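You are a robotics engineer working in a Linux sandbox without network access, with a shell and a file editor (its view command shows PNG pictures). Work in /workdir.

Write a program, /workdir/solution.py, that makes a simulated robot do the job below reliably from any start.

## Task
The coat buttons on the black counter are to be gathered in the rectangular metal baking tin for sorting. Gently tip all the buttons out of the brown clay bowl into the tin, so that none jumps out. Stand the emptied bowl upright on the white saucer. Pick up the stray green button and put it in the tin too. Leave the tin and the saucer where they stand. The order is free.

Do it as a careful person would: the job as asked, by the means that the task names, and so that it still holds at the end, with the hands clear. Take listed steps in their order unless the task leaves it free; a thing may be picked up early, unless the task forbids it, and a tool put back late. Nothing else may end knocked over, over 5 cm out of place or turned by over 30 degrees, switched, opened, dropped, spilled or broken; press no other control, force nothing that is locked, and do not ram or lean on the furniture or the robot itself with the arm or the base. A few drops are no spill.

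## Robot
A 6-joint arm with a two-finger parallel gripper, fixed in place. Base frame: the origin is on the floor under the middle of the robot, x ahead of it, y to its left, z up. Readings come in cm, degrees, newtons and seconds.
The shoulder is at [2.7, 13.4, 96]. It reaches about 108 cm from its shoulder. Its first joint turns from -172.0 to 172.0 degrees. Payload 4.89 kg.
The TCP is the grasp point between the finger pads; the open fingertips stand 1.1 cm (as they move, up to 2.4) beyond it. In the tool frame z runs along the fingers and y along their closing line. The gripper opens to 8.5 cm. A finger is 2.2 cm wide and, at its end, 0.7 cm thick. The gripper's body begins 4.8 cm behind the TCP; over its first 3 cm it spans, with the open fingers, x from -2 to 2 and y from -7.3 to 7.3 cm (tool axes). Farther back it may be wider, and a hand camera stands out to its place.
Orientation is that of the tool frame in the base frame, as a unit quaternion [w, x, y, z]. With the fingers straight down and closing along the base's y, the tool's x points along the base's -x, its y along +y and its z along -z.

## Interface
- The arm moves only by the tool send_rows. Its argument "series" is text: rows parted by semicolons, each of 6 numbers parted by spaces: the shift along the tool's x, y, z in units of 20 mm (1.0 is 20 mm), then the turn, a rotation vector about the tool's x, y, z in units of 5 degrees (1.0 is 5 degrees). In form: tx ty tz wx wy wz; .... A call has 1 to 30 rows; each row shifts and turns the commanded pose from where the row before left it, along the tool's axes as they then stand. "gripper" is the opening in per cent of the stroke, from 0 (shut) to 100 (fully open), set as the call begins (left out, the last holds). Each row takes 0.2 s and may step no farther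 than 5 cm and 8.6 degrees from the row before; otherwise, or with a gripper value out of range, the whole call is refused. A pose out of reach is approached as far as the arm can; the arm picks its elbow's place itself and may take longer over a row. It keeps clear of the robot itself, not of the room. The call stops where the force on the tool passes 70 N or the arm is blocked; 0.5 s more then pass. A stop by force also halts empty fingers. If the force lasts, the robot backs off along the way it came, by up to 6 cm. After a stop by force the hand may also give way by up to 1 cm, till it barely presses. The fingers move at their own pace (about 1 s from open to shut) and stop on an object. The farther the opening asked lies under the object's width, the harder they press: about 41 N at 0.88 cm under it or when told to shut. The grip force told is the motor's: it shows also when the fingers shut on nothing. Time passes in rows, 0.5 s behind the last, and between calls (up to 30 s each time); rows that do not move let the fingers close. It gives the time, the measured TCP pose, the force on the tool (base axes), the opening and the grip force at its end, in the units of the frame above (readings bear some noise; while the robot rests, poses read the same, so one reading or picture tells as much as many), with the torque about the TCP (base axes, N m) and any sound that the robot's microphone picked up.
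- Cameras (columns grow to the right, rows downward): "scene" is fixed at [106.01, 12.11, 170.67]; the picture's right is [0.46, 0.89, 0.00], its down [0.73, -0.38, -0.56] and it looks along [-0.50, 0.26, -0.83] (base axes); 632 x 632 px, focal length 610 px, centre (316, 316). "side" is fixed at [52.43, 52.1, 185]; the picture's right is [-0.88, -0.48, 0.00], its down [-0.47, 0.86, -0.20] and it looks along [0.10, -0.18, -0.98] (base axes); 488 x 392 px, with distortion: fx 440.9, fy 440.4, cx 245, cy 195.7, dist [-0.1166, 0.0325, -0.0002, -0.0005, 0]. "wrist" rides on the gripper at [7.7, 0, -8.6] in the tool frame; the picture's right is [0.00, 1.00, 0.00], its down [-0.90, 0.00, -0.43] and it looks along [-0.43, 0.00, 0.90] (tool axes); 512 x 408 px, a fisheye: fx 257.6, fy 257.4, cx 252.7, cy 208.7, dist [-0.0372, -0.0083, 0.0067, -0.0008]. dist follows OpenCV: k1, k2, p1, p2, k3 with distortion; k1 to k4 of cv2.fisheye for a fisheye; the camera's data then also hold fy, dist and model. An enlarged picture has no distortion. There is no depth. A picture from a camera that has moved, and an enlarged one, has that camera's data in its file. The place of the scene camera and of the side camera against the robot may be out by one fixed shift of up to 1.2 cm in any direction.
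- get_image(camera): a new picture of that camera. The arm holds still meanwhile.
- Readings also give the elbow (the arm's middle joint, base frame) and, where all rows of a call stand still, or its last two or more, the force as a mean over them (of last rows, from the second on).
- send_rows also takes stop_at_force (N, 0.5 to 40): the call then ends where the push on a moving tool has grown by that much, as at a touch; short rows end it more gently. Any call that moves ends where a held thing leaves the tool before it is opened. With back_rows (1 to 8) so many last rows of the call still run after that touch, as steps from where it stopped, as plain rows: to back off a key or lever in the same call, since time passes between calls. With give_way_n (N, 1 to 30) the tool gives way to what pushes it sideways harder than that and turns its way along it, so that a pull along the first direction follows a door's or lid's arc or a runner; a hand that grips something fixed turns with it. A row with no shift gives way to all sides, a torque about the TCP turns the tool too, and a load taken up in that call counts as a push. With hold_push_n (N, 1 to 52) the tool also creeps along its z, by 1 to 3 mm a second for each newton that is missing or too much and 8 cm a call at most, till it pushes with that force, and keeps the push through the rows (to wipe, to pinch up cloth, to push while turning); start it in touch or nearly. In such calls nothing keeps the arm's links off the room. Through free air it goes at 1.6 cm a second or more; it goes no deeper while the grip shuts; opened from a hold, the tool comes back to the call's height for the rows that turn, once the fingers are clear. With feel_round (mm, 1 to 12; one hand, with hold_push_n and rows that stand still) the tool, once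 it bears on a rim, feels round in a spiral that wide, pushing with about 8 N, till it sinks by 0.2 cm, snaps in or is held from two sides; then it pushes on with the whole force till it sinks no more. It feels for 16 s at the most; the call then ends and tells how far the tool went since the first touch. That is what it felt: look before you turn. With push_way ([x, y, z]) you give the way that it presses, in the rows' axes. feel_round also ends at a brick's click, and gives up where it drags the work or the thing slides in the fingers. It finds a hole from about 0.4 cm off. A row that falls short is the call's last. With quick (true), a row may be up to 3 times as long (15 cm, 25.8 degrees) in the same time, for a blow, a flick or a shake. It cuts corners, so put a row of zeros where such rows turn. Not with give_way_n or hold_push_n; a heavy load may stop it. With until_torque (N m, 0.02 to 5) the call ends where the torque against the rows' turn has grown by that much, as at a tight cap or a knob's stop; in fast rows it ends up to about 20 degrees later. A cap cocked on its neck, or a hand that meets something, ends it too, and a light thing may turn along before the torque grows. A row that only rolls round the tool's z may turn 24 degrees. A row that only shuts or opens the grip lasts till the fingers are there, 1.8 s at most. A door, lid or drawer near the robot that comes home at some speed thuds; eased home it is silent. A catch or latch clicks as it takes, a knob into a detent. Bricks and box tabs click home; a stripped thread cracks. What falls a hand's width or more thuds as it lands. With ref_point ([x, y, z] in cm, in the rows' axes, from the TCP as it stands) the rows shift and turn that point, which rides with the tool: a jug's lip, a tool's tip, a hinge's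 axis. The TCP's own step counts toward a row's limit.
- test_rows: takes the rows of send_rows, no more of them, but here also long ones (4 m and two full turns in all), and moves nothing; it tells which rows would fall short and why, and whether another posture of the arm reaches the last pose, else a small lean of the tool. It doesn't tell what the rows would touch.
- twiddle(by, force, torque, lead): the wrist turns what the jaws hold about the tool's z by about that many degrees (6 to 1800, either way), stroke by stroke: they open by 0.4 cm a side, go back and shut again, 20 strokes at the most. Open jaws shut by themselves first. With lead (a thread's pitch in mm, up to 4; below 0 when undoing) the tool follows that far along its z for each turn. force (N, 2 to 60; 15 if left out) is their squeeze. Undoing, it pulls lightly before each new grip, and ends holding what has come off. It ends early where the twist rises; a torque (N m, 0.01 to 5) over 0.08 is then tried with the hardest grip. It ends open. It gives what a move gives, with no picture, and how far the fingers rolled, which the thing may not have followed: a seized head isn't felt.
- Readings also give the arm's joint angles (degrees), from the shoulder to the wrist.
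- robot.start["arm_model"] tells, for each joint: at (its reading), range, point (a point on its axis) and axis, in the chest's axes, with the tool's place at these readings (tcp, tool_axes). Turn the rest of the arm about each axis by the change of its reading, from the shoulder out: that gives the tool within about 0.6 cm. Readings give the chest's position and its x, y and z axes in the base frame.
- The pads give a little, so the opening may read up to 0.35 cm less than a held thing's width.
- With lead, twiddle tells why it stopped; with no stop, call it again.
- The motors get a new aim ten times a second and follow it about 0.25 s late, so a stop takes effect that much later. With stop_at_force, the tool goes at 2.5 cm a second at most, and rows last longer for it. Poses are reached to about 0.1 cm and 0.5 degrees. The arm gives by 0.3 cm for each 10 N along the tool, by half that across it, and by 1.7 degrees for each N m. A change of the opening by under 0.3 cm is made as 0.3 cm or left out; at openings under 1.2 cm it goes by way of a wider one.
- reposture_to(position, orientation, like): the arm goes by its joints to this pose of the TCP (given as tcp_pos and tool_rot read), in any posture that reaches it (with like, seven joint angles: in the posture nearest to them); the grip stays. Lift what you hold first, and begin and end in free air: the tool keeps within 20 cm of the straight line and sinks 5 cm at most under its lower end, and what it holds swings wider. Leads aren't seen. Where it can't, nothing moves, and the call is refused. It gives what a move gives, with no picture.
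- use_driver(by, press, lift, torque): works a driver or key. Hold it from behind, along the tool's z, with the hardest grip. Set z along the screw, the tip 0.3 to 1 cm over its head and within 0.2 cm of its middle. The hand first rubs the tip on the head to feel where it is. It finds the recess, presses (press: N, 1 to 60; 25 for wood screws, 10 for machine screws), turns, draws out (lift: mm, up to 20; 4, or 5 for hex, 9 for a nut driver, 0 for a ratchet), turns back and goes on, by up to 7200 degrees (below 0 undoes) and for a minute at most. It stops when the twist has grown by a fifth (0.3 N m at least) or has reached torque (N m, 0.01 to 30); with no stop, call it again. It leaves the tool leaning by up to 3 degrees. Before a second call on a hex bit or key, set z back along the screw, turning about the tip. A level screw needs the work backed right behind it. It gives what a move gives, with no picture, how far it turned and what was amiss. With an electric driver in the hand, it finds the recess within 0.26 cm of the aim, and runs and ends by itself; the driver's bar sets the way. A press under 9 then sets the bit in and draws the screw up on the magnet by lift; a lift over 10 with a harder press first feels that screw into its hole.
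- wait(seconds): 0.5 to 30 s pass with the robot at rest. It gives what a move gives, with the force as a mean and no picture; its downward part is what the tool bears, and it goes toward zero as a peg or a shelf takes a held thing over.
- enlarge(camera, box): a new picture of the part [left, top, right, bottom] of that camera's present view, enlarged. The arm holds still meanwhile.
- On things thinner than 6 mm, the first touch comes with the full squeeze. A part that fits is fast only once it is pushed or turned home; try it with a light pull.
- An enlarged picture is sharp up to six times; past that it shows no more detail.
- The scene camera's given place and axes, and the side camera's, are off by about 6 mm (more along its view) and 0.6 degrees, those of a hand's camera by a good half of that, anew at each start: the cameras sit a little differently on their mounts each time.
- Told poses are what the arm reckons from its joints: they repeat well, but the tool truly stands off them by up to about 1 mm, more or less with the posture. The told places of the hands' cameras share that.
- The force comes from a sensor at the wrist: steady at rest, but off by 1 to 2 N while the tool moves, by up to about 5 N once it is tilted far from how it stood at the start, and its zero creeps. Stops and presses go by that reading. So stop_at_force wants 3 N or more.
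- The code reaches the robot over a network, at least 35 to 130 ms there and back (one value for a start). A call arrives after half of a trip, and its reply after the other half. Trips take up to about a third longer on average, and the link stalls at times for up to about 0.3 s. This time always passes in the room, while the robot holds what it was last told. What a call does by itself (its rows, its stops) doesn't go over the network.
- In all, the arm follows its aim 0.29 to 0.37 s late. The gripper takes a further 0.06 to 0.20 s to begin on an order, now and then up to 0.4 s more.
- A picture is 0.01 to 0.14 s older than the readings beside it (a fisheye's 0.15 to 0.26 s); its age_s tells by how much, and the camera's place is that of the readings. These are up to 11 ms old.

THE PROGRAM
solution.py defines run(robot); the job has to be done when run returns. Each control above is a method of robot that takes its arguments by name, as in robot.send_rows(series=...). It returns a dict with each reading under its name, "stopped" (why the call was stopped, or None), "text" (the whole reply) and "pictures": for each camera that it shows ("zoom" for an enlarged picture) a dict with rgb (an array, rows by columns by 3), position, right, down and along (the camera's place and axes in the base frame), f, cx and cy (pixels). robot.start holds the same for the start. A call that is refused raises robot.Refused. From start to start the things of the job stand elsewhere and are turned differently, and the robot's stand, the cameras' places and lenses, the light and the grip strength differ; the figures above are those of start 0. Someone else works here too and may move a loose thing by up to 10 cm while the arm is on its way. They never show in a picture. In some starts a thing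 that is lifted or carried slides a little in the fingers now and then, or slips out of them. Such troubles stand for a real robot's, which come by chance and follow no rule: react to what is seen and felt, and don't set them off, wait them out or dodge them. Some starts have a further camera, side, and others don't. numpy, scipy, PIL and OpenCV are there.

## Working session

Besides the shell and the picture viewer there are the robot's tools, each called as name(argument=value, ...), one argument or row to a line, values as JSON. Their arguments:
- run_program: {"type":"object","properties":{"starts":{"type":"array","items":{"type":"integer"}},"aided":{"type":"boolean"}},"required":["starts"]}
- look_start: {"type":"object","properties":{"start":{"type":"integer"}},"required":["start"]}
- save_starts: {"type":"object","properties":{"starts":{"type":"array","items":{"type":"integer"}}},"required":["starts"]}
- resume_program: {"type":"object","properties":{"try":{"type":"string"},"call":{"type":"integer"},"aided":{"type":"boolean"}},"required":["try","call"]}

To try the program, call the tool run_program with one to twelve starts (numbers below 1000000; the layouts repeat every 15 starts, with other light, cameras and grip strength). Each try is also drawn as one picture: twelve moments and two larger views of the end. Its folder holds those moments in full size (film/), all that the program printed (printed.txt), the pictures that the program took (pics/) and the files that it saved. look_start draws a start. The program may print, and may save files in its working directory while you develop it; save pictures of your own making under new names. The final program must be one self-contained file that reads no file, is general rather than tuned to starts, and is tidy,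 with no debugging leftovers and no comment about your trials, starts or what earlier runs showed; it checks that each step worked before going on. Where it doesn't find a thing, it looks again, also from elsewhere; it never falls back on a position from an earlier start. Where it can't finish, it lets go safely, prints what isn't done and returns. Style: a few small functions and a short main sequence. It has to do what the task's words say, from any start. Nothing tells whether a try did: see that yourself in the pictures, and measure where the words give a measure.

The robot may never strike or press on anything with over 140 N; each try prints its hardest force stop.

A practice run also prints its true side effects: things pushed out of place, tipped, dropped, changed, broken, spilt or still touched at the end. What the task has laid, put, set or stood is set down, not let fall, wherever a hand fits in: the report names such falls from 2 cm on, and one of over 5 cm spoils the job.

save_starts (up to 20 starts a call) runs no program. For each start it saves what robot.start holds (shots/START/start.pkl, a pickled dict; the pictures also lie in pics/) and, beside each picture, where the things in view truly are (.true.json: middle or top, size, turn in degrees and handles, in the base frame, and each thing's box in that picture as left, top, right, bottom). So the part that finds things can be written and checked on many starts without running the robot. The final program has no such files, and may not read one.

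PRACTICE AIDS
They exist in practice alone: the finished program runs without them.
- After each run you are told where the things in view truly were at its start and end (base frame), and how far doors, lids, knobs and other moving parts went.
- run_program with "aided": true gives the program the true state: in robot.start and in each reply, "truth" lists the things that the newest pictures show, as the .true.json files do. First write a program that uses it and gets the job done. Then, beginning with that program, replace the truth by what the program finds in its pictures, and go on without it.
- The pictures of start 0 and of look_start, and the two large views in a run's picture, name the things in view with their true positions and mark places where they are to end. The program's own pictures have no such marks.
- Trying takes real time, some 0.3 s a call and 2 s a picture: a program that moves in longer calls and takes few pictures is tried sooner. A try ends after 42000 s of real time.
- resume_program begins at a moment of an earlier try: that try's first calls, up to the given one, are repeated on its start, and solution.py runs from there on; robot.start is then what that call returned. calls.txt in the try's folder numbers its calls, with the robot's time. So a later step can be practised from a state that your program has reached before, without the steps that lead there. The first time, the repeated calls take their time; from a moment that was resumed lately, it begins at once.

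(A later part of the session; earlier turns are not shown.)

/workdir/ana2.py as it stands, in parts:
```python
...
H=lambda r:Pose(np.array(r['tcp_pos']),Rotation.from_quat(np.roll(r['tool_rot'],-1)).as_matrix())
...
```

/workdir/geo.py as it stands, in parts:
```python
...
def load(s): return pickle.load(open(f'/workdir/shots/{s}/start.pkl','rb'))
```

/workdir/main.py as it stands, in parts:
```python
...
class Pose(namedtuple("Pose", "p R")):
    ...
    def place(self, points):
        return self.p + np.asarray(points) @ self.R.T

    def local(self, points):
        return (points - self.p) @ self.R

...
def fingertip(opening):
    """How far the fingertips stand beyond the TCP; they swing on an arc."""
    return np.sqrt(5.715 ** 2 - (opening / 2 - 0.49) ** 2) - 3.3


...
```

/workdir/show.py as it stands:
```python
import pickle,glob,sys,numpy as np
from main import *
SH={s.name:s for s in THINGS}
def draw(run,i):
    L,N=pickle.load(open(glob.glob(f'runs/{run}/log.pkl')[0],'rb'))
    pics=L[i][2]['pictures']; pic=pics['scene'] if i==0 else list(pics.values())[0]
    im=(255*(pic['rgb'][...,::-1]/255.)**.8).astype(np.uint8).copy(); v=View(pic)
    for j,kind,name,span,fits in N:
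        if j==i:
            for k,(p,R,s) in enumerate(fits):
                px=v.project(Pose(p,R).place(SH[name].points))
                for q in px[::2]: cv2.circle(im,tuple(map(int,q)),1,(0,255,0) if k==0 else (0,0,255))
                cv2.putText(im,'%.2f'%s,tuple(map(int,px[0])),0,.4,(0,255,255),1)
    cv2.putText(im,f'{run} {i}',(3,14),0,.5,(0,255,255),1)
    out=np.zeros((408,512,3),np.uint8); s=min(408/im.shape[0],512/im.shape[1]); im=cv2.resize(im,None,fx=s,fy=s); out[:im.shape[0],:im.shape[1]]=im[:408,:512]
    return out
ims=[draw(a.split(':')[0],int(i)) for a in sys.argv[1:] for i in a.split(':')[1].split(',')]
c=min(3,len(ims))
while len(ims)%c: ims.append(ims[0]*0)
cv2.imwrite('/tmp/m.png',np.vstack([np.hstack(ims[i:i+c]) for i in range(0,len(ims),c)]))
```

View /tmp/m.png

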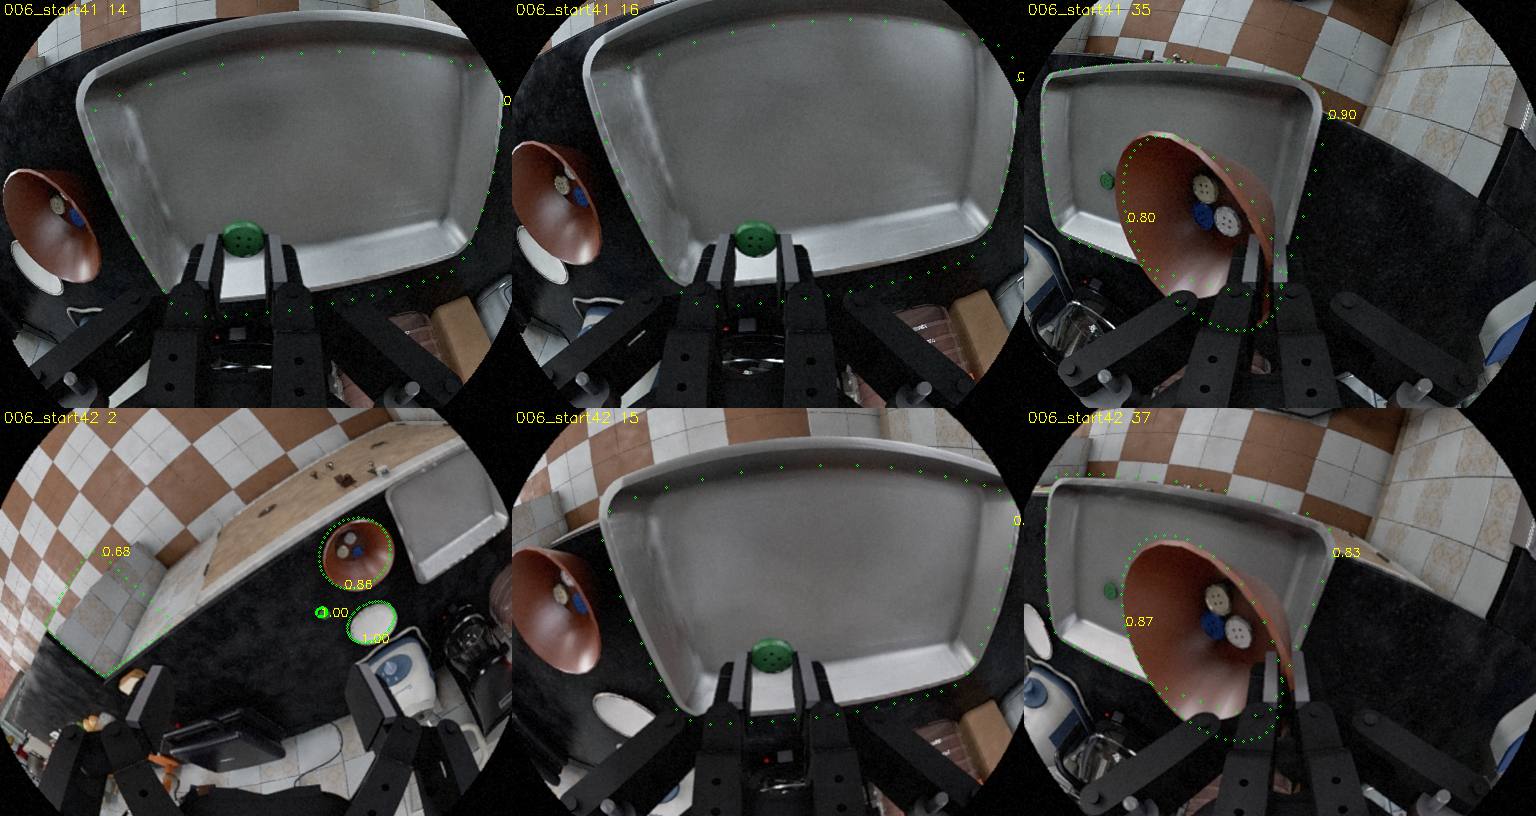

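run_program(
  starts=[43,44,45,46,47,48,49,50,51,52,53,54],
  aided=true,
)

```text
start 43: the program ran to its end; ended at 240 s after 116 calls; force stops 0; side effects: none; picture: runs/007_start43/film.png
truly, at the start (base frame, cm): clay bowl middle [82.4, 12.8, 83.2], turned 127.0 degrees; baking tin middle [50.9, 48.1, 82.5], turned -45.0 degrees; coat button middle [82.9, 11.3, 81.1], turned 127.0 degrees; coat button middle [81.1, 13.7, 81.1], turned 127.0 degrees; coat button middle [83.9, 14.0, 81.1], turned 127.0 degrees; saucer middle [83.4, 38.2, 81.2], turned 7.0 degrees; coat button middle [97.6, 28.8, 80.7], turned -97.0 degrees
truly, at the end (base frame, cm): clay bowl middle [83.4, 38.2, 83.8], turned 144.0 degrees; baking tin middle [50.9, 48.1, 82.5], turned -45.0 degrees; coat button middle [55.6, 37.1, 81.1], turned -151.0 degrees; coat button middle [53.1, 47.0, 81.1], turned -178.0 degrees; coat button middle [53.2, 52.8, 82.0], turned 157.0 degrees; saucer middle [83.4, 38.2, 81.2], turned 7.0 degrees; coat button middle [55.2, 43.9, 81.1], turned -72.0 degrees
truly, parts that move: blender dial turns from 0 (shut) to 100 (open) degrees: 0 at the start, 0 to 0 on the way, 0 at the end; blender rotor turns from 0 (shut) to 360 (open) degrees: 0 at the start, 0 to 0 on the way, 0 at the end; sandwich press plate turns from 0 (shut) to 100 (open) degrees: -0 at the start, -0 to -0 on the way, -0 at the end; coffee maker switch turns from -12 (shut) to 12 (open) degrees: -12 at the start, -12 to -12 on the way, -12 at the end; corner cupboard latch turns from 0 (shut) to 90 (open) degrees: -0 at the start, -0 to -0 on the way, -0 at the end; coffee maker lid turns from 0 (shut) to 93 (open) degrees: -0 at the start, -0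 to -0 on the way, -0 at the end; corner cupboard door bolt slides from 0 (shut) to 30 (open) mm: 0 at the start, 0 to 0 on the way, 0 at the end; rice cooker key slides from 0 (shut) to 12 (open) mm: -0 at the start, -0 to -0 on the way, -0 at the end
Trouble: the tin does not stay put
Trouble: the tin is not where it was
calls 117 cpu 12

start 44: the program ran to its end; ended at 126 s after 52 calls; force stops 0; side effects: none; picture: runs/007_start44/film.png
truly, at the start (base frame, cm): clay bowl middle [65.4, 45.3, 83.2], turned -168.0 degrees; baking tin middle [44.3, 63.2, 82.5], turned -50.0 degrees; coat button middle [67.0, 45.1, 81.1], turned -168.0 degrees; coat button middle [64.0, 44.5, 81.1], turned -168.0 degrees; coat button middle [65.0, 47.2, 81.1], turned -168.0 degrees; saucer middle [80.2, 37.5, 81.2], turned -134.0 degrees; coat button middle [76.9, 24.4, 80.7], turned -63.0 degrees
truly, at the end (base frame, cm): clay bowl middle [80.0, 37.2, 83.8], turned -179.0 degrees; baking tin middle [44.3, 63.2, 82.5], turned -50.0 degrees; coat button middle [43.8, 62.9, 81.1], turned -11.0 degrees; coat button middle [42.8, 64.0, 81.4], turned -180.0 degrees; coat button middle [47.1, 65.2, 81.1], turned -9.0 degrees; saucer middle [80.2, 37.5, 81.2], turned -134.0 degrees; coat button middle [50.2, 60.3, 81.1], turned -29.0 degrees
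truly, parts that move: blender dial turns from 0 (shut) to 100 (open) degrees: 0 at the start, 0 to 0 on the way, 0 at the end; blender rotor turns from 0 (shut) to 360 (open) degrees: 0 at the start, 0 to 0 on the way, 0 at the end; corner cupboard latch turns from 0 (shut) to 90 (open) degrees: -0 at the start, -0 to -0 on the way, -0 at the end; sandwich press plate turns from 0 (shut) to 100 (open) degrees: -0 at the start, -0 to -0 on the way, -0 at the end; corner cupboard door bolt slides from 0 (shut) to 30 (open) mm: 0 at the start, 0 to 0 on the way, 0 at the end; coffee maker switch turns from -12 (shut) to 12 (open) degrees: -12 at the start, -12 to -12 on the way, -12 at the end; coffee maker lid turns from 0 (shut) to 93 (open) degrees: -0 at the start, -0 to -0 on the way, -0 at the end
calls 53 cpu 6

start 45: the program ran to its end; ended at 247 s after 117 calls; force stops 0; side effects: none; picture: runs/007_start45/film.png
truly, at the start (base frame, cm): clay bowl middle [80.8, 23.2, 83.2], turned -168.0 degrees; baking tin middle [54.4, 51.6, 82.5], turned -45.0 degrees; coat button middle [82.4, 23.0, 81.1], turned -168.0 degrees; coat button middle [79.4, 22.4, 81.1], turned -168.0 degrees; coat button middle [80.4, 25.0, 81.1], turned -168.0 degrees; saucer middle [85.4, 44.6, 81.2], turned -132.0 degrees; coat button middle [96.1, 37.4, 80.7], turned -74.0 degrees
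truly, at the end (base frame, cm): clay bowl middle [85.3, 44.5, 83.8], turned -160.0 degrees; baking tin middle [54.4, 51.6, 82.5], turned -45.0 degrees; coat button middle [54.8, 49.2, 81.1], turned 2.0 degrees; coat button middle [51.1, 47.3, 81.1], turned 125.0 degrees; coat button middle [56.1, 52.4, 81.1], turned 113.0 degrees; saucer middle [85.3, 44.6, 81.2], turned -130.0 degrees; coat button middle [57.9, 46.7, 81.1], turned 139.0 degrees
truly, parts that move: blender dial turns from 0 (shut) to 100 (open) degrees: 0 at the start, 0 to 0 on the way, 0 at the end; blender rotor turns from 0 (shut) to 360 (open) degrees: 0 at the start, 0 to 0 on the way, 0 at the end; coffee maker switch turns from -12 (shut) to 12 (open) degrees: -12 at the start, -12 to -12 on the way, -12 at the end; coffee maker lid turns from 0 (shut) to 93 (open) degrees: -0 at the start, -0 to -0 on the way, -0 at the end; corner cupboard door bolt slides from 0 (shut) to 30 (open) mm: 0 at the start, 0 to 0 on the way, 0 at the end; corner cupboard latch turns from 0 (shut) to 90 (open) degrees: -0 at the start, -0 to -0 on the way, -0 at the end; rice cooker key slides from 0 (shut) to 12 (open) mm: -0 at the start, -0 to -0 on the way, -0 at the end
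Trouble: the fingers missed the green button
Trouble: stopped in row 7: the held thing left the tool; the commanded pose is now the measured one
Trouble: the tin is not where it was
calls 118 cpu 15

start 46: the program ran to its end; ended at 128 s after 56 calls; force stops 0; side effects: none; picture: runs/007_start46/film.png
truly, at the start (base frame, cm): clay bowl middle [70.4, 37.6, 83.2], turned 104.0 degrees; baking tin middle [42.8, 59.2, 82.5], turned -59.0 degrees; coat button middle [70.3, 36.1, 81.1], turned 104.0 degrees; coat button middle [69.6, 39.0, 81.1], turned 104.0 degrees; coat button middle [72.3, 38.1, 81.1], turned 104.0 degrees; saucer middle [89.0, 32.9, 81.2], turned 152.0 degrees; coat button middle [77.3, 23.0, 80.7], turned 93.0 degrees
truly, at the end (base frame, cm): clay bowl middle [88.9, 32.9, 83.7], turned 100.0 degrees; baking tin middle [42.8, 59.2, 82.5], turned -59.0 degrees; coat button middle [41.0, 56.0, 81.1], turned 21.0 degrees; coat button middle [43.0, 57.1, 81.1], turned -66.0 degrees; coat button middle [42.6, 60.4, 81.1], turned 125.0 degrees; saucer middle [88.9, 32.9, 81.2], turned 153.0 degrees; coat button middle [47.8, 55.5, 81.1], turned 128.0 degrees
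truly, parts that move: blender dial turns from 0 (shut) to 100 (open) degrees: 0 at the start, 0 to 0 on the way, 0 at the end; blender rotor turns from 0 (shut) to 360 (open) degrees: 0 at the start, 0 to 0 on the way, 0 at the end; corner cupboard latch turns from 0 (shut) to 90 (open) degrees: -0 at the start, -0 to -0 on the way, -0 at the end; coffee maker switch turns from -12 (shut) to 12 (open) degrees: -12 at the start, -12 to -12 on the way, -12 at the end; corner cupboard door bolt slides from 0 (shut) to 30 (open) mm: 0 at the start, 0 to 0 on the way, 0 at the end; coffee maker lid turns from 0 (shut) to 93 (open) degrees: -0 at the start, -0 to -0 on the way, -0 at the end; rice cooker key slides from 0 (shut) to 12 (open) mm: -0 at the start, -0 to -0 on the way, -0 at the end; rice cooker lid turns from 0 (shut) to 84 (open) degrees: -0 at the start, -0 to -0 on the way, -0 at the end
calls 57 cpu 6

start 47: the program ran to its end; ended at 135 s after 57 calls; force stops 0; side effects: none; picture: runs/007_start47/film.png
truly, at the start (base frame, cm): clay bowl middle [77.0, 13.4, 83.2], turned -148.0 degrees; baking tin middle [34.6, 65.9, 82.5], turned 51.0 degrees; coat button middle [78.5, 13.7, 81.1], turned -148.0 degrees; coat button middle [76.0, 12.1, 81.1], turned -148.0 degrees; coat button middle [76.0, 15.0, 81.1], turned -148.0 degrees; saucer middle [53.9, 44.5, 81.2], turned -120.0 degrees; coat button middle [64.1, 33.1, 80.7], turned 150.0 degrees
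truly, at the end (base frame, cm): clay bowl middle [53.8, 44.4, 83.8], turned -126.0 degrees; baking tin middle [34.6, 65.9, 82.5], turned 51.0 degrees; coat button middle [40.1, 65.0, 81.1], turned -57.0 degrees; coat button middle [39.9, 65.3, 81.5], turned 17.0 degrees; coat button middle [42.3, 67.9, 81.1], turned -23.0 degrees; saucer middle [53.8, 44.4, 81.2], turned -119.0 degrees; coat button middle [32.2, 63.1, 81.1], turned -172.0 degrees; blender dial middle [81.4, 46.2, 87.2], turned to 0.0 degrees (shut 0.0, open 100.0); blender jug middle [85.0, 56.0, 107.9], turned 141.0 degrees; blender lid middle [87.4, 54.0, 120.3], turned -36.0 degrees
truly, parts that move: blender dial turns from 0 (shut) to 100 (open) degrees: 0 at the start, 0 to 0 on the way, 0 at the end; coffee maker switch turns from -12 (shut) to 12 (open) degrees: -12 at the start, -12 to -12 on the way, -12 at the end; blender rotor turns from 0 (shut) to 360 (open) degrees: 0 at the start, 0 to 0 on the way, 0 at the end; corner cupboard door bolt slides from 0 (shut) to 30 (open) mm: 0 at the start, 0 to 0 on the way, 0 at the end; corner cupboard latch turns from 0 (shut) to 90 (open) degrees: -0 at the start, -0 to -0 on the way, -0 at the end; rice cooker key slides from 0 (shut) to 12 (open) mm: -0 at the start, -0 to -0 on the way, -0 at the end; rice cooker lid turns from 0 (shut) to 84 (open) degrees: -0 at the start, -0 to -0 on the way, -0 at the end; coffee maker lid turns from 0 (shut) to 93 (open) degrees: -0 at the start, -0 to -0 on the way, -0 at the end
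calls 58 cpu 6

start 48: the program ran to its end; ended at 121 s after 58 calls; force stops 0; side effects: none; picture: runs/007_start48/film.png
truly, at the start (base frame, cm): clay bowl middle [76.4, 16.9, 83.2], turned -157.0 degrees; baking tin middle [41.8, 51.8, 82.5], turned 139.0 degrees; coat button middle [78.0, 17.0, 81.1], turned -157.0 degrees; coat button middle [75.2, 15.9, 81.1], turned -157.0 degrees; coat button middle [75.7, 18.7, 81.1], turned -157.0 degrees; saucer middle [65.5, 32.5, 81.2], turned 136.0 degrees; coat button middle [93.0, 26.6, 80.7], turned -89.0 degrees
truly, at the end (base frame, cm): clay bowl middle [65.7, 32.5, 83.8], turned -142.0 degrees; baking tin middle [41.8, 51.8, 82.5], turned 139.0 degrees; coat button middle [41.2, 52.7, 81.1], turned -97.0 degrees; coat button middle [49.7, 44.6, 81.1], turned -98.0 degrees; coat button middle [45.3, 53.1, 81.1], turned -154.0 degrees; saucer middle [65.6, 32.5, 81.2], turned 136.0 degrees; coat button middle [47.9, 49.9, 81.1], turned -56.0 degrees
truly, parts that move: coffee maker lid turns from 0 (shut) to 93 (open) degrees: -0 at the start, -0 to -0 on the way, -0 at the end; coffee maker switch turns from -12 (shut) to 12 (open) degrees: -12 at the start, -12 to -12 on the way, -12 at the end; blender dial turns from 0 (shut) to 100 (open) degrees: 0 at the start, 0 to 0 on the way, 0 at the end; blender rotor turns from 0 (shut) to 360 (open) degrees: 0 at the start, 0 to 0 on the way, 0 at the end; sandwich press plate turns from 0 (shut) to 100 (open) degrees: -0 at the start, -0 to -0 on the way, -0 at the end; corner cupboard latch turns from 0 (shut) to 90 (open) degrees: -0 at the start, -0 to -0 on the way, -0 at the end; corner cupboard door bolt slides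 from 0 (shut) to 30 (open) mm: 0 at the start, 0 to 0 on the way, 0 at the end; rice cooker key slides from 0 (shut) to 12 (open) mm: -0 at the start, -0 to -0 on the way, -0 at the end
calls 59 cpu 7

start 49: the program ran to its end; ended at 125 s after 53 calls; force stops 0; side effects: none; picture: runs/007_start49/film.png
truly, at the start (base frame, cm): clay bowl middle [70.9, 26.5, 83.2], turned -17.0 degrees; baking tin middle [39.6, 65.5, 82.5], turned 150.0 degrees; coat button middle [69.6, 27.4, 81.1], turned -16.0 degrees; coat button middle [72.5, 26.6, 81.1], turned -16.0 degrees; coat button middle [70.4, 24.7, 81.1], turned -16.0 degrees; saucer middle [72.8, 50.5, 81.2], turned 133.0 degrees; coat button middle [84.6, 27.9, 80.7], turned -51.0 degrees
truly, at the end (base frame, cm): clay bowl middle [72.8, 50.5, 83.7], turned 0.0 degrees; baking tin middle [39.6, 65.5, 82.5], turned 150.0 degrees; coat button middle [41.9, 64.5, 81.1], turned 104.0 degrees; coat button middle [38.0, 66.0, 81.1], turned -149.0 degrees; coat button middle [32.0, 64.2, 81.1], turned 48.0 degrees; saucer middle [72.8, 50.4, 81.2], turned 134.0 degrees; coat button middle [44.9, 62.4, 81.1], turned -12.0 degrees
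truly, parts that move: blender dial turns from 0 (shut) to 100 (open) degrees: 0 at the start, 0 to 0 on the way, 0 at the end; blender rotor turns from 0 (shut) to 360 (open) degrees: 0 at the start, 0 to 0 on the way, 0 at the end; sandwich press plate turns from 0 (shut) to 100 (open) degrees: -0 at the start, -0 to -0 on the way, -0 at the end; coffee maker switch turns from -12 (shut) to 12 (open) degrees: -12 at the start, -12 to -12 on the way, -12 at the end; coffee maker lid turns from 0 (shut) to 93 (open) degrees: -0 at the start, -0 to -0 on the way, -0 at the end; rice cooker key slides from 0 (shut) to 12 (open) mm: -0 at the start, -0 to -0 on the way, -0 at the end; corner cupboard latch turns from 0 (shut) to 90 (open) degrees: -0 at the start, -0 to -0 on the way, -0 at the end; corner cupboard door bolt slides from 0 (shut) to 30 (open) mm: 0 at the start, 0 to 0 on the way, 0 at the end
calls 54 cpu 6

start 50: the program ran to its end; ended at 124 s after 53 calls; force stops 0; side effects: none; picture: runs/007_start50/film.png
truly, at the start (base frame, cm): clay bowl middle [65.5, 33.0, 83.2], turned 51.0 degrees; baking tin middle [43.8, 55.2, 82.5], turned -45.0 degrees; coat button middle [64.1, 32.1, 81.1], turned 51.0 degrees; coat button middle [66.0, 34.5, 81.1], turned 51.0 degrees; coat button middle [67.0, 31.8, 81.1], turned 51.0 degrees; saucer middle [72.0, 48.7, 81.2], turned 157.0 degrees; coat button middle [78.2, 23.1, 80.7], turned -149.0 degrees
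truly, at the end (base frame, cm): clay bowl middle [72.0, 48.7, 83.7], turned 50.0 degrees; baking tin middle [43.8, 55.2, 82.5], turned -45.0 degrees; coat button middle [49.9, 43.0, 82.0], turned -86.0 degrees; coat button middle [44.0, 55.0, 81.1], turned 104.0 degrees; coat button middle [44.0, 43.5, 82.0], turned 107.0 degrees; saucer middle [72.0, 48.7, 81.2], turned 157.0 degrees; coat button middle [49.9, 52.4, 81.1], turned -117.0 degrees
truly, parts that move: blender dial turns from 0 (shut) to 100 (open) degrees: 0 at the start, 0 to 0 on the way, 0 at the end; blender rotor turns from 0 (shut) to 360 (open) degrees: 0 at the start, 0 to 0 on the way, 0 at the end; sandwich press plate turns from 0 (shut) to 100 (open) degrees: -0 at the start, -0 to -0 on the way, -0 at the end; coffee maker switch turns from -12 (shut) to 12 (open) degrees: -12 at the start, -12 to -12 on the way, -12 at the end; coffee maker lid turns from 0 (shut) to 93 (open) degrees: -0 at the start, -0 to -0 on the way, -0 at the end; corner cupboard door bolt slides from 0 (shut) to 30 (open) mm: 0 at the start, 0 to 0 on the way, 0 at the end; corner cupboard latch turns from 0 (shut) to 90 (open) degrees: -0 at the start, -0 to -0 on the way, -0 at the end; rice cooker key slides from 0 (shut) to 12 (open) mm: -0 at the start, -0 to -0 on the way, -0 at the end
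calls 54 cpu 6

start 51: the program ran to its end; ended at 127 s after 53 calls; force stops 0; side effects: none; picture: runs/007_start51/film.png
truly, at the start (base frame, cm): clay bowl middle [74.6, 21.9, 83.2], turned -130.0 degrees; baking tin middle [42.5, 60.9, 82.5], turned 150.0 degrees; coat button middle [75.9, 22.7, 81.1], turned -130.0 degrees; coat button middle [74.0, 20.4, 81.1], turned -130.0 degrees; coat button middle [73.1, 23.1, 81.1], turned -130.0 degrees; saucer middle [74.4, 47.6, 81.2], turned 41.0 degrees; coat button middle [84.1, 10.9, 80.7], turned 88.0 degrees
truly, at the end (base frame, cm): clay bowl middle [74.3, 47.5, 83.8], turned -111.0 degrees; baking tin middle [42.5, 60.9, 82.5], turned 150.0 degrees; coat button middle [42.4, 58.7, 81.1], turned 74.0 degrees; coat button middle [52.9, 56.5, 81.1], turned -37.0 degrees; coat button middle [47.6, 50.8, 81.1], turned 61.0 degrees; saucer middle [74.3, 47.5, 81.2], turned 43.0 degrees; coat button middle [47.7, 58.1, 81.1], turned 135.0 degrees
truly, parts that move: sandwich press plate turns from 0 (shut) to 100 (open) degrees: -0 at the start, -0 to -0 on the way, -0 at the end; blender dial turns from 0 (shut) to 100 (open) degrees: 0 at the start, 0 to 0 on the way, 0 at the end; coffee maker switch turns from -12 (shut) to 12 (open) degrees: -12 at the start, -12 to -12 on the way, -12 at the end; corner cupboard door bolt slides from 0 (shut) to 30 (open) mm: 0 at the start, 0 to 0 on the way, 0 at the end; corner cupboard latch turns from 0 (shut) to 90 (open) degrees: -0 at the start, -0 to -0 on the way, -0 at the end; coffee maker lid turns from 0 (shut) to 93 (open) degrees: -0 at the start, -0 to -0 on the way, -0 at the end; blender rotor turns from 0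 (shut) to 360 (open) degrees: 0 at the start, 0 to 0 on the way, 0 at the end; rice cooker key slides from 0 (shut) to 12 (open) mm: -0 at the start, -0 to -0 on the way, -0 at the end
calls 54 cpu 6

start 52: the program ran to its end; ended at 122 s after 52 calls; force stops 0; side effects: none; picture: runs/007_start52/film.png
truly, at the start (base frame, cm): clay bowl middle [61.5, 46.2, 83.2], turned 104.0 degrees; baking tin middle [40.0, 65.8, 82.5], turned 128.0 degrees; coat button middle [61.4, 44.7, 81.1], turned 104.0 degrees; coat button middle [60.7, 47.6, 81.1], turned 104.0 degrees; coat button middle [63.4, 46.7, 81.1], turned 104.0 degrees; saucer middle [81.5, 41.6, 81.2], turned -51.0 degrees; coat button middle [74.6, 48.9, 80.7], turned 103.0 degrees; white side plate middle [-22.7, 65.1, 90.6], turned -46.0 degrees
truly, at the end (base frame, cm): clay bowl middle [81.5, 41.6, 83.7], turned 94.0 degrees; baking tin middle [40.0, 65.8, 82.5], turned 128.0 degrees; coat button middle [44.3, 64.6, 82.0], turned -155.0 degrees; coat button middle [52.7, 61.6, 81.1], turned -28.0 degrees; coat button middle [40.7, 66.1, 81.1], turned 78.0 degrees; saucer middle [81.4, 41.6, 81.2], turned -51.0 degrees; coat button middle [43.7, 61.0, 81.1], turned 127.0 degrees
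truly, parts that move: blender dial turns from 0 (shut) to 100 (open) degrees: 0 at the start, 0 to 0 on the way, 0 at the end; blender rotor turns from 0 (shut) to 360 (open) degrees: 0 at the start, 0 to 0 on the way, 0 at the end; coffee maker switch turns from -12 (shut) to 12 (open) degrees: -12 at the start, -12 to -12 on the way, -12 at the end; corner cupboard door bolt slides from 0 (shut) to 30 (open) mm: 0 at the start, 0 to 0 on the way, 0 at the end; corner cupboard latch turns from 0 (shut) to 90 (open) degrees: -0 at the start, -0 to -0 on the way, -0 at the end; coffee maker lid turns from 0 (shut) to 93 (open) degrees: -0 at the start, -0 to -0 on the way, -0 at the end; rice cooker key slides from 0 (shut) to 12 (open) mm: -0 at the start, -0 to -0 on the way, -0 at the end; rice cooker lid turns from 0 (shut) to 84 (open) degrees: -0 at the start, -0 to -0 on the way, -0 at the end
calls 53 cpu 6

start 53: the program ran to its end; ended at 128 s after 56 calls; force stops 0; side effects: none; picture: runs/007_start53/film.png
truly, at the start (base frame, cm): clay bowl middle [64.7, 25.8, 83.2], turned -4.0 degrees; baking tin middle [41.9, 53.7, 82.5], turned 143.0 degrees; coat button middle [63.2, 26.4, 81.1], turned -4.0 degrees; coat button middle [66.2, 26.2, 81.1], turned -4.0 degrees; coat button middle [64.6, 23.9, 81.1], turned -4.0 degrees; saucer middle [75.6, 39.0, 81.2], turned 61.0 degrees; coat button middle [79.1, 11.2, 80.7], turned -90.0 degrees
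truly, at the end (base frame, cm): clay bowl middle [75.5, 38.9, 83.8], turned 2.0 degrees; baking tin middle [41.9, 53.7, 82.5], turned 143.0 degrees; coat button middle [45.7, 42.6, 81.1], turned 122.0 degrees; coat button middle [41.2, 53.6, 81.1], turned 48.0 degrees; coat button middle [43.5, 45.8, 81.1], turned -63.0 degrees; saucer middle [75.5, 38.9, 81.2], turned 61.0 degrees; coat button middle [48.2, 52.3, 81.1], turned -48.0 degrees
truly, parts that move: coffee maker lid turns from 0 (shut) to 93 (open) degrees: -0 at the start, -0 to -0 on the way, -0 at the end; coffee maker switch turns from -12 (shut) to 12 (open) degrees: -12 at the start, -12 to -12 on the way, -12 at the end; blender dial turns from 0 (shut) to 100 (open) degrees: 0 at the start, 0 to 0 on the way, 0 at the end; sandwich press plate turns from 0 (shut) to 100 (open) degrees: -0 at the start, -0 to -0 on the way, -0 at the end; blender rotor turns from 0 (shut) to 360 (open) degrees: 0 at the start, 0 to 0 on the way, 0 at the end; sandwich press switch turns from -7 (shut) to 7 (open) degrees: -7 at the start, -7 to -7 on the way, -7 at the end; corner cupboard latch turns from 0 (shut) to 90 (open) degrees: -0 at the start, -0 to -0 on the way, -0 at the end; corner cupboard door bolt slides from 0 (shut) to 30 (open) mm: 0 at the start, 0 to 0 on the way, 0 at the end
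calls 57 cpu 6

start 54: the program ran to its end; ended at 116 s after 52 calls; force stops 0; side effects: none; picture: runs/007_start54/film.png
truly, at the start (base frame, cm): clay bowl middle [74.4, 15.7, 83.2], turned -135.0 degrees; baking tin middle [51.5, 46.7, 82.5], turned -43.0 degrees; coat button middle [75.8, 16.4, 81.1], turned -135.0 degrees; coat button middle [73.7, 14.3, 81.1], turned -135.0 degrees; coat button middle [73.0, 17.1, 81.1], turned -135.0 degrees; saucer middle [88.1, 26.8, 81.2], turned -131.0 degrees; coat button middle [68.1, 29.9, 80.7], turned -26.0 degrees
truly, at the end (base frame, cm): clay bowl middle [88.0, 26.8, 83.8], turned -128.0 degrees; baking tin middle [51.5, 46.7, 82.5], turned -43.0 degrees; coat button middle [52.3, 45.7, 81.1], turned -14.0 degrees; coat button middle [48.0, 44.8, 81.1], turned -103.0 degrees; coat button middle [53.8, 46.0, 81.4], turned 91.0 degrees; saucer middle [88.0, 26.8, 81.2], turned -130.0 degrees; coat button middle [56.0, 42.3, 81.1], turned -11.0 degrees
truly, parts that move: coffee maker lid turns from 0 (shut) to 93 (open) degrees: -0 at the start, -0 to -0 on the way, -0 at the end; coffee maker switch turns from -12 (shut) to 12 (open) degrees: -12 at the start, -12 to -12 on the way, -12 at the end; blender dial turns from 0 (shut) to 100 (open) degrees: 0 at the start, 0 to 0 on the way, 0 at the end; blender rotor turns from 0 (shut) to 360 (open) degrees: 0 at the start, 0 to 0 on the way, 0 at the end; corner cupboard door bolt slides from 0 (shut) to 30 (open) mm: 0 at the start, 0 to 0 on the way, 0 at the end; corner cupboard latch turns from 0 (shut) to 90 (open) degrees: -0 at the start, -0 to -0 on the way, -0 at the end; rice cooker key slides from 0 (shut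) to 12 (open) mm: -0 at the start, -0 to -0 on the way, -0 at the end
calls 53 cpu 6
```

```bash
cd /workdir && python ana2.py 007; python - <<'E'
import pickle,numpy as np
L,N=pickle.load(open('/workdir/runs/007_start45/log.pkl','rb'))
for i,(n,k,r) in enumerate(L[:48]):
    g=[t['centre']+[t['tilt']] for t in r.get('truth',[]) if t['name']=='coat button' and abs(t['centre'][1]-23)>3]
    if i>5: print(i,n[:4],{a:b for a,b in k.items() if a!='series'},r.get('tcp_pos'),r.get('gripper_width'),(r['stopped'] or '')[:20],g)
E
```

```text
007_start43: [2 ti NONE] [2 bo NONE] [2 sa NONE] [2 gr NONE] [4 ti e0.4 s0.95/0.71] [4 sa NONE] [16 ti e1.6 s0.72] [20 ti e1.7 s0.70] [24 ti e1.7 s0.70] [33 ti NONE] [33 bo NONE] [33 sa e0.4 s1.00/0.65] [33 gr NONE] [46 ti e1.6 s0.70] [58 ti NONE] [58 bo NONE] [58 sa e0.4 s1.00/0.66] [66 bo e0.2 s0.63] [72 ti NONE] [82 ti NONE] [82 bo NONE] [82 sa e0.4 s1.00/0.72] [90 bo e0.2 s0.65] [96 ti e1.5 s0.66] [98 ti e1.9 s0.64] [106 boH e0.3 s0.57] [108 boH e0.3 s0.65] [114 bo e0.1 s0.72] | F4 j5 27 el 24 103 slide [ 0.  -0.   1.2]
007_start44: [2 sa e0.5 s1.00/0.74] [4 ti e0.3 s1.00/0.77] [14 ti e2.1 s0.95] [16 ti e2.5 s0.85] | F7 j5 20 el 68 
007_start45: [2 ti NONE] [2 sa e62.6 s0.72] [2 gr NONE] [4 ti e34.7 s0.76] [4 sa NONE] [4 gr NONE] [5 ti e2.0 s0.92] [5 sa e1.7 s1.00] [5 gr e1.6 s1.00] [6 ti e67.7 s0.81/0.73] [6 sa e1.0 s1.00/0.69] [20 ti NONE] [20 bo NONE] [20 sa e0.8 s1.00/0.86] [20 gr NONE] [22 ti e2.2 s0.77] [22 sa NONE] [22 gr NONE] [23 ti e1.9 s0.93] [23 bo e2.0 s0.70] [23 sa e1.7 s1.00] [23 gr e1.6 s1.00] [38 ti NONE] [38 bo NONE] [38 sa e0.7 s1.00/0.86] [38 gr NONE] [40 ti e2.2 s0.75] [40 sa NONE] [41 ti e1.9 s0.92] [41 bo e2.0 s0.70] [41 sa e1.7 s1.00] [41 gr e1.7 s1.00] [51 ti e1.1 s0.72] [59 ti NONE] [59 bo NONE] [59 sa e0.7 s1.00/0.88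] [61 ti e2.3 s0.76] [61 sa NONE] [62 ti e2.0 s0.93] [62 bo e2.0 s0.71] [62 sa e1.7 s1.00] [67 bo e0.4 s0.83/0.80] [74 ti e1.7 s0.67] [76 ti NONE] [85 ti NONE] [85 bo NONE] [85 sa e0.8 s1.00/0.82] [87 ti e2.2 s0.79] [87 sa NONE] [88 ti e1.9 s0.93] [88 bo e2.0 s0.72] [88 sa e1.7 s1.00] [93 bo e0.3 s0.87/0.87] | F6 j5 25 el 23 34 STOP stopped in row 7: the held thing left the tool; the commanded pose is now the measured one
007_start46: [2 ti e84.2 s0.70] [2 sa NONE] [4 ti e0.2 s0.93/0.83] [5 ti e2.3 s0.84] [5 sa e1.6 s1.00] [15 ti e2.2 s0.92] [17 ti e2.5 s0.83] [25 sa e24.8 s0.74] [27 ti e0.2 s0.92/0.83] [27 bo e0.4 s0.71] [28 sa e1.6 s1.00] | F5 j5 22 el 75 
007_start47: [2 ti e0.4 s0.96/0.67] [4 bo NONE] [15 ti e2.0 s0.87] [17 ti e2.3 s0.80] [26 bo NONE] [27 bo e0.4 s0.72] [32 bo e0.3 s0.91/0.89] [38 ti e2.2 s0.80] [40 ti e2.8 s0.85] | F8 j5 20 el 67 37 lid moved [-57.8  17.5 -27.9] hand 42 off; 38 lid moved [ 57.8 -17.5  27.9] hand 41 off; 38 lid moved [-57.8  17.5 -27.9] hand 42 off; 39 lid moved [ 57.8 -17.5  27.9] hand 39 off; 39 lid moved [-57.8  17.5 -27.9] hand 41 off; 40 lid moved [ 57.8 -17.5  27.9] hand 39 off; 40 lid moved [-57.8  17.5 -27.9] hand 41 off; 41 lid moved [ 57.8 -17.5  27.9] hand 36 off; 44 lid moved [-57.8  17.5 -27.9] hand 41 off; 45 lid moved [ 57.8 -17.5  27.9] hand 39 off; 45 lid moved [-57.8  17.5 -27.9] hand 41 off; 47 slide [-0.1 -0.   0.6]
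007_start48: [2 ti NONE] [2 gr NONE] [4 ti e0.3 s0.88/0.67] [5 ti e2.5 s0.72] [5 gr NONE] [16 ti e2.3 s0.77] [18 ti e2.8 s0.75] [25 ti NONE] [27 ti e0.2 s0.91/0.66] [28 ti e2.4 s0.73] [39 ti e1.7 s0.69] [41 ti e2.0 s0.68] | F4 j5 25 el 31 46 slide [ 0.  -0.1  0.5]
007_start49: [2 sa e0.8 s1.00/0.69] [4 ti e0.5 s1.00/0.77] [4 gr NONE] [23 sa e0.8 s1.00/0.83] [25 ti e0.6 s0.98/0.78] [43 boH e0.3 s0.71] [45 boH e0.3 s0.69] | F5 j5 19 el 59 
007_start50: [0 gr NONE] [4 ti e0.8 s0.95/0.74] [14 ti e1.9 s0.89] [16 ti e2.5 s0.77] [31 bo e0.4 s0.73/0.73] | F10 j5 27 el 77 
007_start51: [23 bo e0.3 s0.90/0.76] [23 sa e0.6 s1.00/0.66] [30 bo e0.2 s0.95/0.95] | F3 j5 21 el 70 
007_start52: [2 ti e0.6 s1.00/0.74] [2 sa e53.5 s0.93/0.80] [4 ti e0.2 s1.00/0.71] [4 sa e0.4 s1.00/0.62] [5 sa e2.7 s1.00/0.62] [22 sa NONE] [24 ti e0.3 s1.00/0.69] [25 sa e2.7 s1.00] [30 bo e0.2 s0.91/0.91] | F4 j5 19 el 52 
007_start53: [2 sa e0.1 s1.00/0.76] [14 ti e2.3 s0.71] [18 ti e2.2 s0.79] [20 ti e2.6 s0.70] | F2 j5 24 el 81 46 slide [ 0.1 -0.   0.5]
007_start54: [2 ti e0.7 s1.00/0.62] [2 sa NONE] [22 sa NONE] | F3 j5 28 el 79 
6 get_ {'camera': 'side'} None None  [[96.1, 37.4, 80.7, 0]]
7 send {'gripper': 44} [45.9, 37.81, 113.98] 3.77  [[96.1, 37.4, 80.7, 0]]
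8 send {} [95.58, 35.69, 90.47] 3.77  [[96.1, 37.4, 80.7, 0]]
9 get_ {'camera': 'wrist'} None None  [[96.1, 37.4, 80.7, 0]]
10 send {} [95.88, 37.38, 90.47] 3.77  [[96.1, 37.4, 80.7, 0]]
11 get_ {'camera': 'wrist'} None None  [[96.1, 37.4, 80.7, 0]]
12 send {'stop_at_force': 5} [95.86, 37.32, 84.24] 3.77  [[96.1, 37.4, 80.7, 0]]
13 send {'stop_at_force': 4} [95.84, 37.32, 83.06] 3.77 stopped in row 14: t [[96.1, 37.4, 80.7, 0]]
14 send {} [95.82, 37.32, 83.19] 3.77  [[96.1, 37.4, 80.7, 0]]
15 send {'gripper': 0} [95.82, 37.31, 83.52] 0.0  [[96.4, 36.9, 80.7, 0]]
16 send {'gripper': 44} [95.82, 37.32, 83.54] 3.8  [[96.5, 36.4, 80.7, 0]]
17 send {} [94.19, 36.89, 87.88] 3.8  [[96.5, 36.4, 80.7, 0]]
18 send {} [94.18, 36.92, 89.48] 3.8  [[96.5, 36.4, 80.7, 0]]
19 send {} [58.0, 17.58, 113.9] 3.8  [[96.5, 36.4, 80.7, 0]]
20 get_ {'camera': 'wrist'} None None  [[96.5, 36.4, 80.7, 0]]
21 send {} [45.97, 37.91, 113.98] 3.8  [[96.5, 36.4, 80.7, 0]]
22 get_ {'camera': 'wrist'} None None  [[96.5, 36.4, 80.7, 0]]
23 get_ {'camera': 'scene'} None None  [[96.5, 36.4, 80.7, 0]]
24 get_ {'camera': 'side'} None None  [[96.5, 36.4, 80.7, 0]]
25 send {'gripper': 44} [45.98, 37.9, 113.98] 3.8  [[96.5, 36.4, 80.7, 0]]
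26 send {} [96.12, 34.82, 90.53] 3.8  [[96.5, 36.4, 80.7, 0]]
27 get_ {'camera': 'wrist'} None None  [[96.5, 36.4, 80.7, 0]]
28 send {} [96.28, 36.32, 90.49] 3.8  [[96.5, 36.4, 80.7, 0]]
29 get_ {'camera': 'wrist'} None None  [[96.5, 36.4, 80.7, 0]]
30 send {'stop_at_force': 5} [96.35, 36.38, 84.21] 3.8  [[96.5, 36.4, 80.7, 0]]
31 send {'stop_at_force': 4} [96.41, 36.38, 83.03] 3.8 stopped in row 14: t [[96.5, 36.4, 80.7, 0]]
32 send {} [96.41, 36.37, 83.22] 3.8  [[96.5, 36.4, 80.7, 0]]
33 send {'gripper': 0} [96.4, 36.38, 83.22] 2.21  [[96.5, 36.4, 80.7, 0]]
34 send {} [96.42, 36.39, 88.69] 0.0 stopped in row 7: th [[96.7, 34.4, 80.7, 0]]
35 send {'gripper': 44} [96.43, 36.39, 88.69] 3.8  [[96.7, 34.4, 80.7, 0]]
36 send {} [94.73, 36.0, 93.35] 3.8  [[96.7, 34.4, 80.7, 0]]
37 send {} [58.1, 17.42, 113.95] 3.8  [[96.7, 34.4, 80.7, 0]]
38 get_ {'camera': 'wrist'} None None  [[96.7, 34.4, 80.7, 0]]
39 send {} [46.02, 37.9, 114.01] 3.8  [[96.7, 34.4, 80.7, 0]]
40 get_ {'camera': 'wrist'} None None  [[96.7, 34.4, 80.7, 0]]
41 get_ {'camera': 'scene'} None None  [[96.7, 34.4, 80.7, 0]]
42 send {'gripper': 44} [46.03, 37.89, 114.02] 3.8  [[96.7, 34.4, 80.7, 0]]
43 send {} [95.86, 34.66, 90.44] 3.8  [[96.7, 34.4, 80.7, 0]]
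44 get_ {'camera': 'wrist'} None None  [[96.7, 34.4, 80.7, 0]]
45 send {'stop_at_force': 5} [96.48, 34.37, 84.19] 3.8  [[96.7, 34.4, 80.7, 0]]
46 send {'stop_at_force': 4} [96.47, 34.36, 83.05] 3.8 stopped in row 14: t [[96.7, 34.4, 80.7, 0]]
47 send {} [96.45, 34.37, 83.15] 3.8  [[96.7, 34.4, 80.7, 0]]
```

```bash
cd /workdir && python - <<'E'
import pickle,glob
from ana2 import *
for f in sorted(glob.glob('runs/00[67]*/log.pkl')):
    L,N=pickle.load(open(f,'rb'))
    for i,(n,k,r) in enumerate(L):
        if k.get('gripper')==0 and L[i-2][1].get('stop_at_force')==4:
            out=[]
            for j in (i-2,i-1,i):
                q=L[j][2];h=H(q); out.append('%.2f F%.1f'%(h.place([1.1,0,fingertip(q['gripper_width'])])[2]-80.5,q['wrist_force'][2]))
            h=H(L[i-1][2]); g=min([t['centre'] for t in L[i-1][2]['truth'] if t['name']=='coat button'],key=lambda c:np.linalg.norm(h.p-c))
            print(f[5:-8],'lean %.0f'%np.degrees(np.arccos(-h.R[2,2])),out,r['gripper_width'],r['finger_force'],h.local(np.r_[g[:2],80.5]).round(2),'el',r['joint angles'][3])
E
python show.py 007_start43:2,4,16 007_start45:2,4,74 007_start47:4,38 007_start48:39
```

```text
006_start40 lean 8 ['0.06 F1.2', '0.22 F0.5', '0.08 F1.0'] 2.21 33.7 [0.53 0.   2.54] el 94.9
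006_start41 lean 8 ['0.07 F0.2', '0.19 F-0.2', '0.08 F-0.3'] 2.2 39.7 [0.66 0.05 2.49] el 83.1
006_start42 lean 8 ['0.03 F0.8', '0.17 F-0.3', '0.04 F-0.2'] 2.21 32.2 [0.64 0.   2.48] el 75.9
007_start43 lean 20 ['0.07 F-0.3', '0.17 F-1.0', '0.05 F-0.6'] 2.16 37.3 [ 0.65 -0.02  2.58] el 37.1
007_start43 lean 20 ['0.06 F-0.4', '0.23 F-0.9', '0.10 F-1.1'] 2.16 38.1 [0.65 0.04 2.66] el 36.8
007_start44 lean 8 ['0.05 F1.2', '0.19 F0.1', '0.07 F0.6'] 2.16 38.9 [0.61 0.01 2.51] el 82.5
007_start45 lean 20 ['0.08 F1.1', '0.21 F0.1', '0.39 F5.6'] 0.0 27.9 [0.64 0.02 2.63] el 29.4
007_start45 lean 20 ['0.05 F1.3', '0.24 F0.5', '0.10 F0.9'] 2.21 37.5 [0.85 0.01 2.59] el 29.3
007_start45 lean 20 ['0.07 F1.4', '0.17 F0.5', '0.06 F1.0'] 2.16 37.2 [ 0.67 -0.02  2.58] el 32.2
007_start46 lean 8 ['0.00 F1.5', '0.11 F1.4', '-0.00 F1.4'] 2.15 32.1 [ 0.53 -0.02  2.43] el 82.9
007_start47 lean 8 ['0.05 F1.6', '0.19 F1.0', '0.07 F1.2'] 2.21 25.8 [ 0.69 -0.03  2.5 ] el 98.5
007_start48 lean 8 ['0.05 F-0.2', '0.24 F-0.8', '0.10 F-0.4'] 2.16 35.5 [ 0.69 -0.09  2.54] el 36.3
007_start49 lean 8 ['-0.02 F1.6', '0.13 F0.3', '-0.01 F0.5'] 2.21 29.1 [0.57 0.01 2.45] el 62.3
007_start50 lean 8 ['-0.06 F1.1', '0.05 F0.6', '-0.06 F1.4'] 2.2 34.0 [0.5  0.08 2.38] el 81.0
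007_start51 lean 8 ['0.02 F0.9', '0.13 F-0.4', '0.03 F-0.1'] 2.18 34.9 [ 0.57 -0.05  2.45] el 73.8
007_start52 lean 8 ['-0.00 F1.0', '0.16 F0.7', '0.02 F0.3'] 2.18 33.0 [ 0.56 -0.05  2.49] el 55.9
007_start53 lean 8 ['0.01 F0.7', '0.18 F-0.2', '0.06 F0.3'] 2.19 27.4 [ 0.55 -0.09  2.51] el 84.8
007_start54 lean 8 ['0.09 F1.2', '0.23 F0.1', '0.09 F-0.1'] 2.18 28.8 [0.76 0.11 2.52] el 94.6
```

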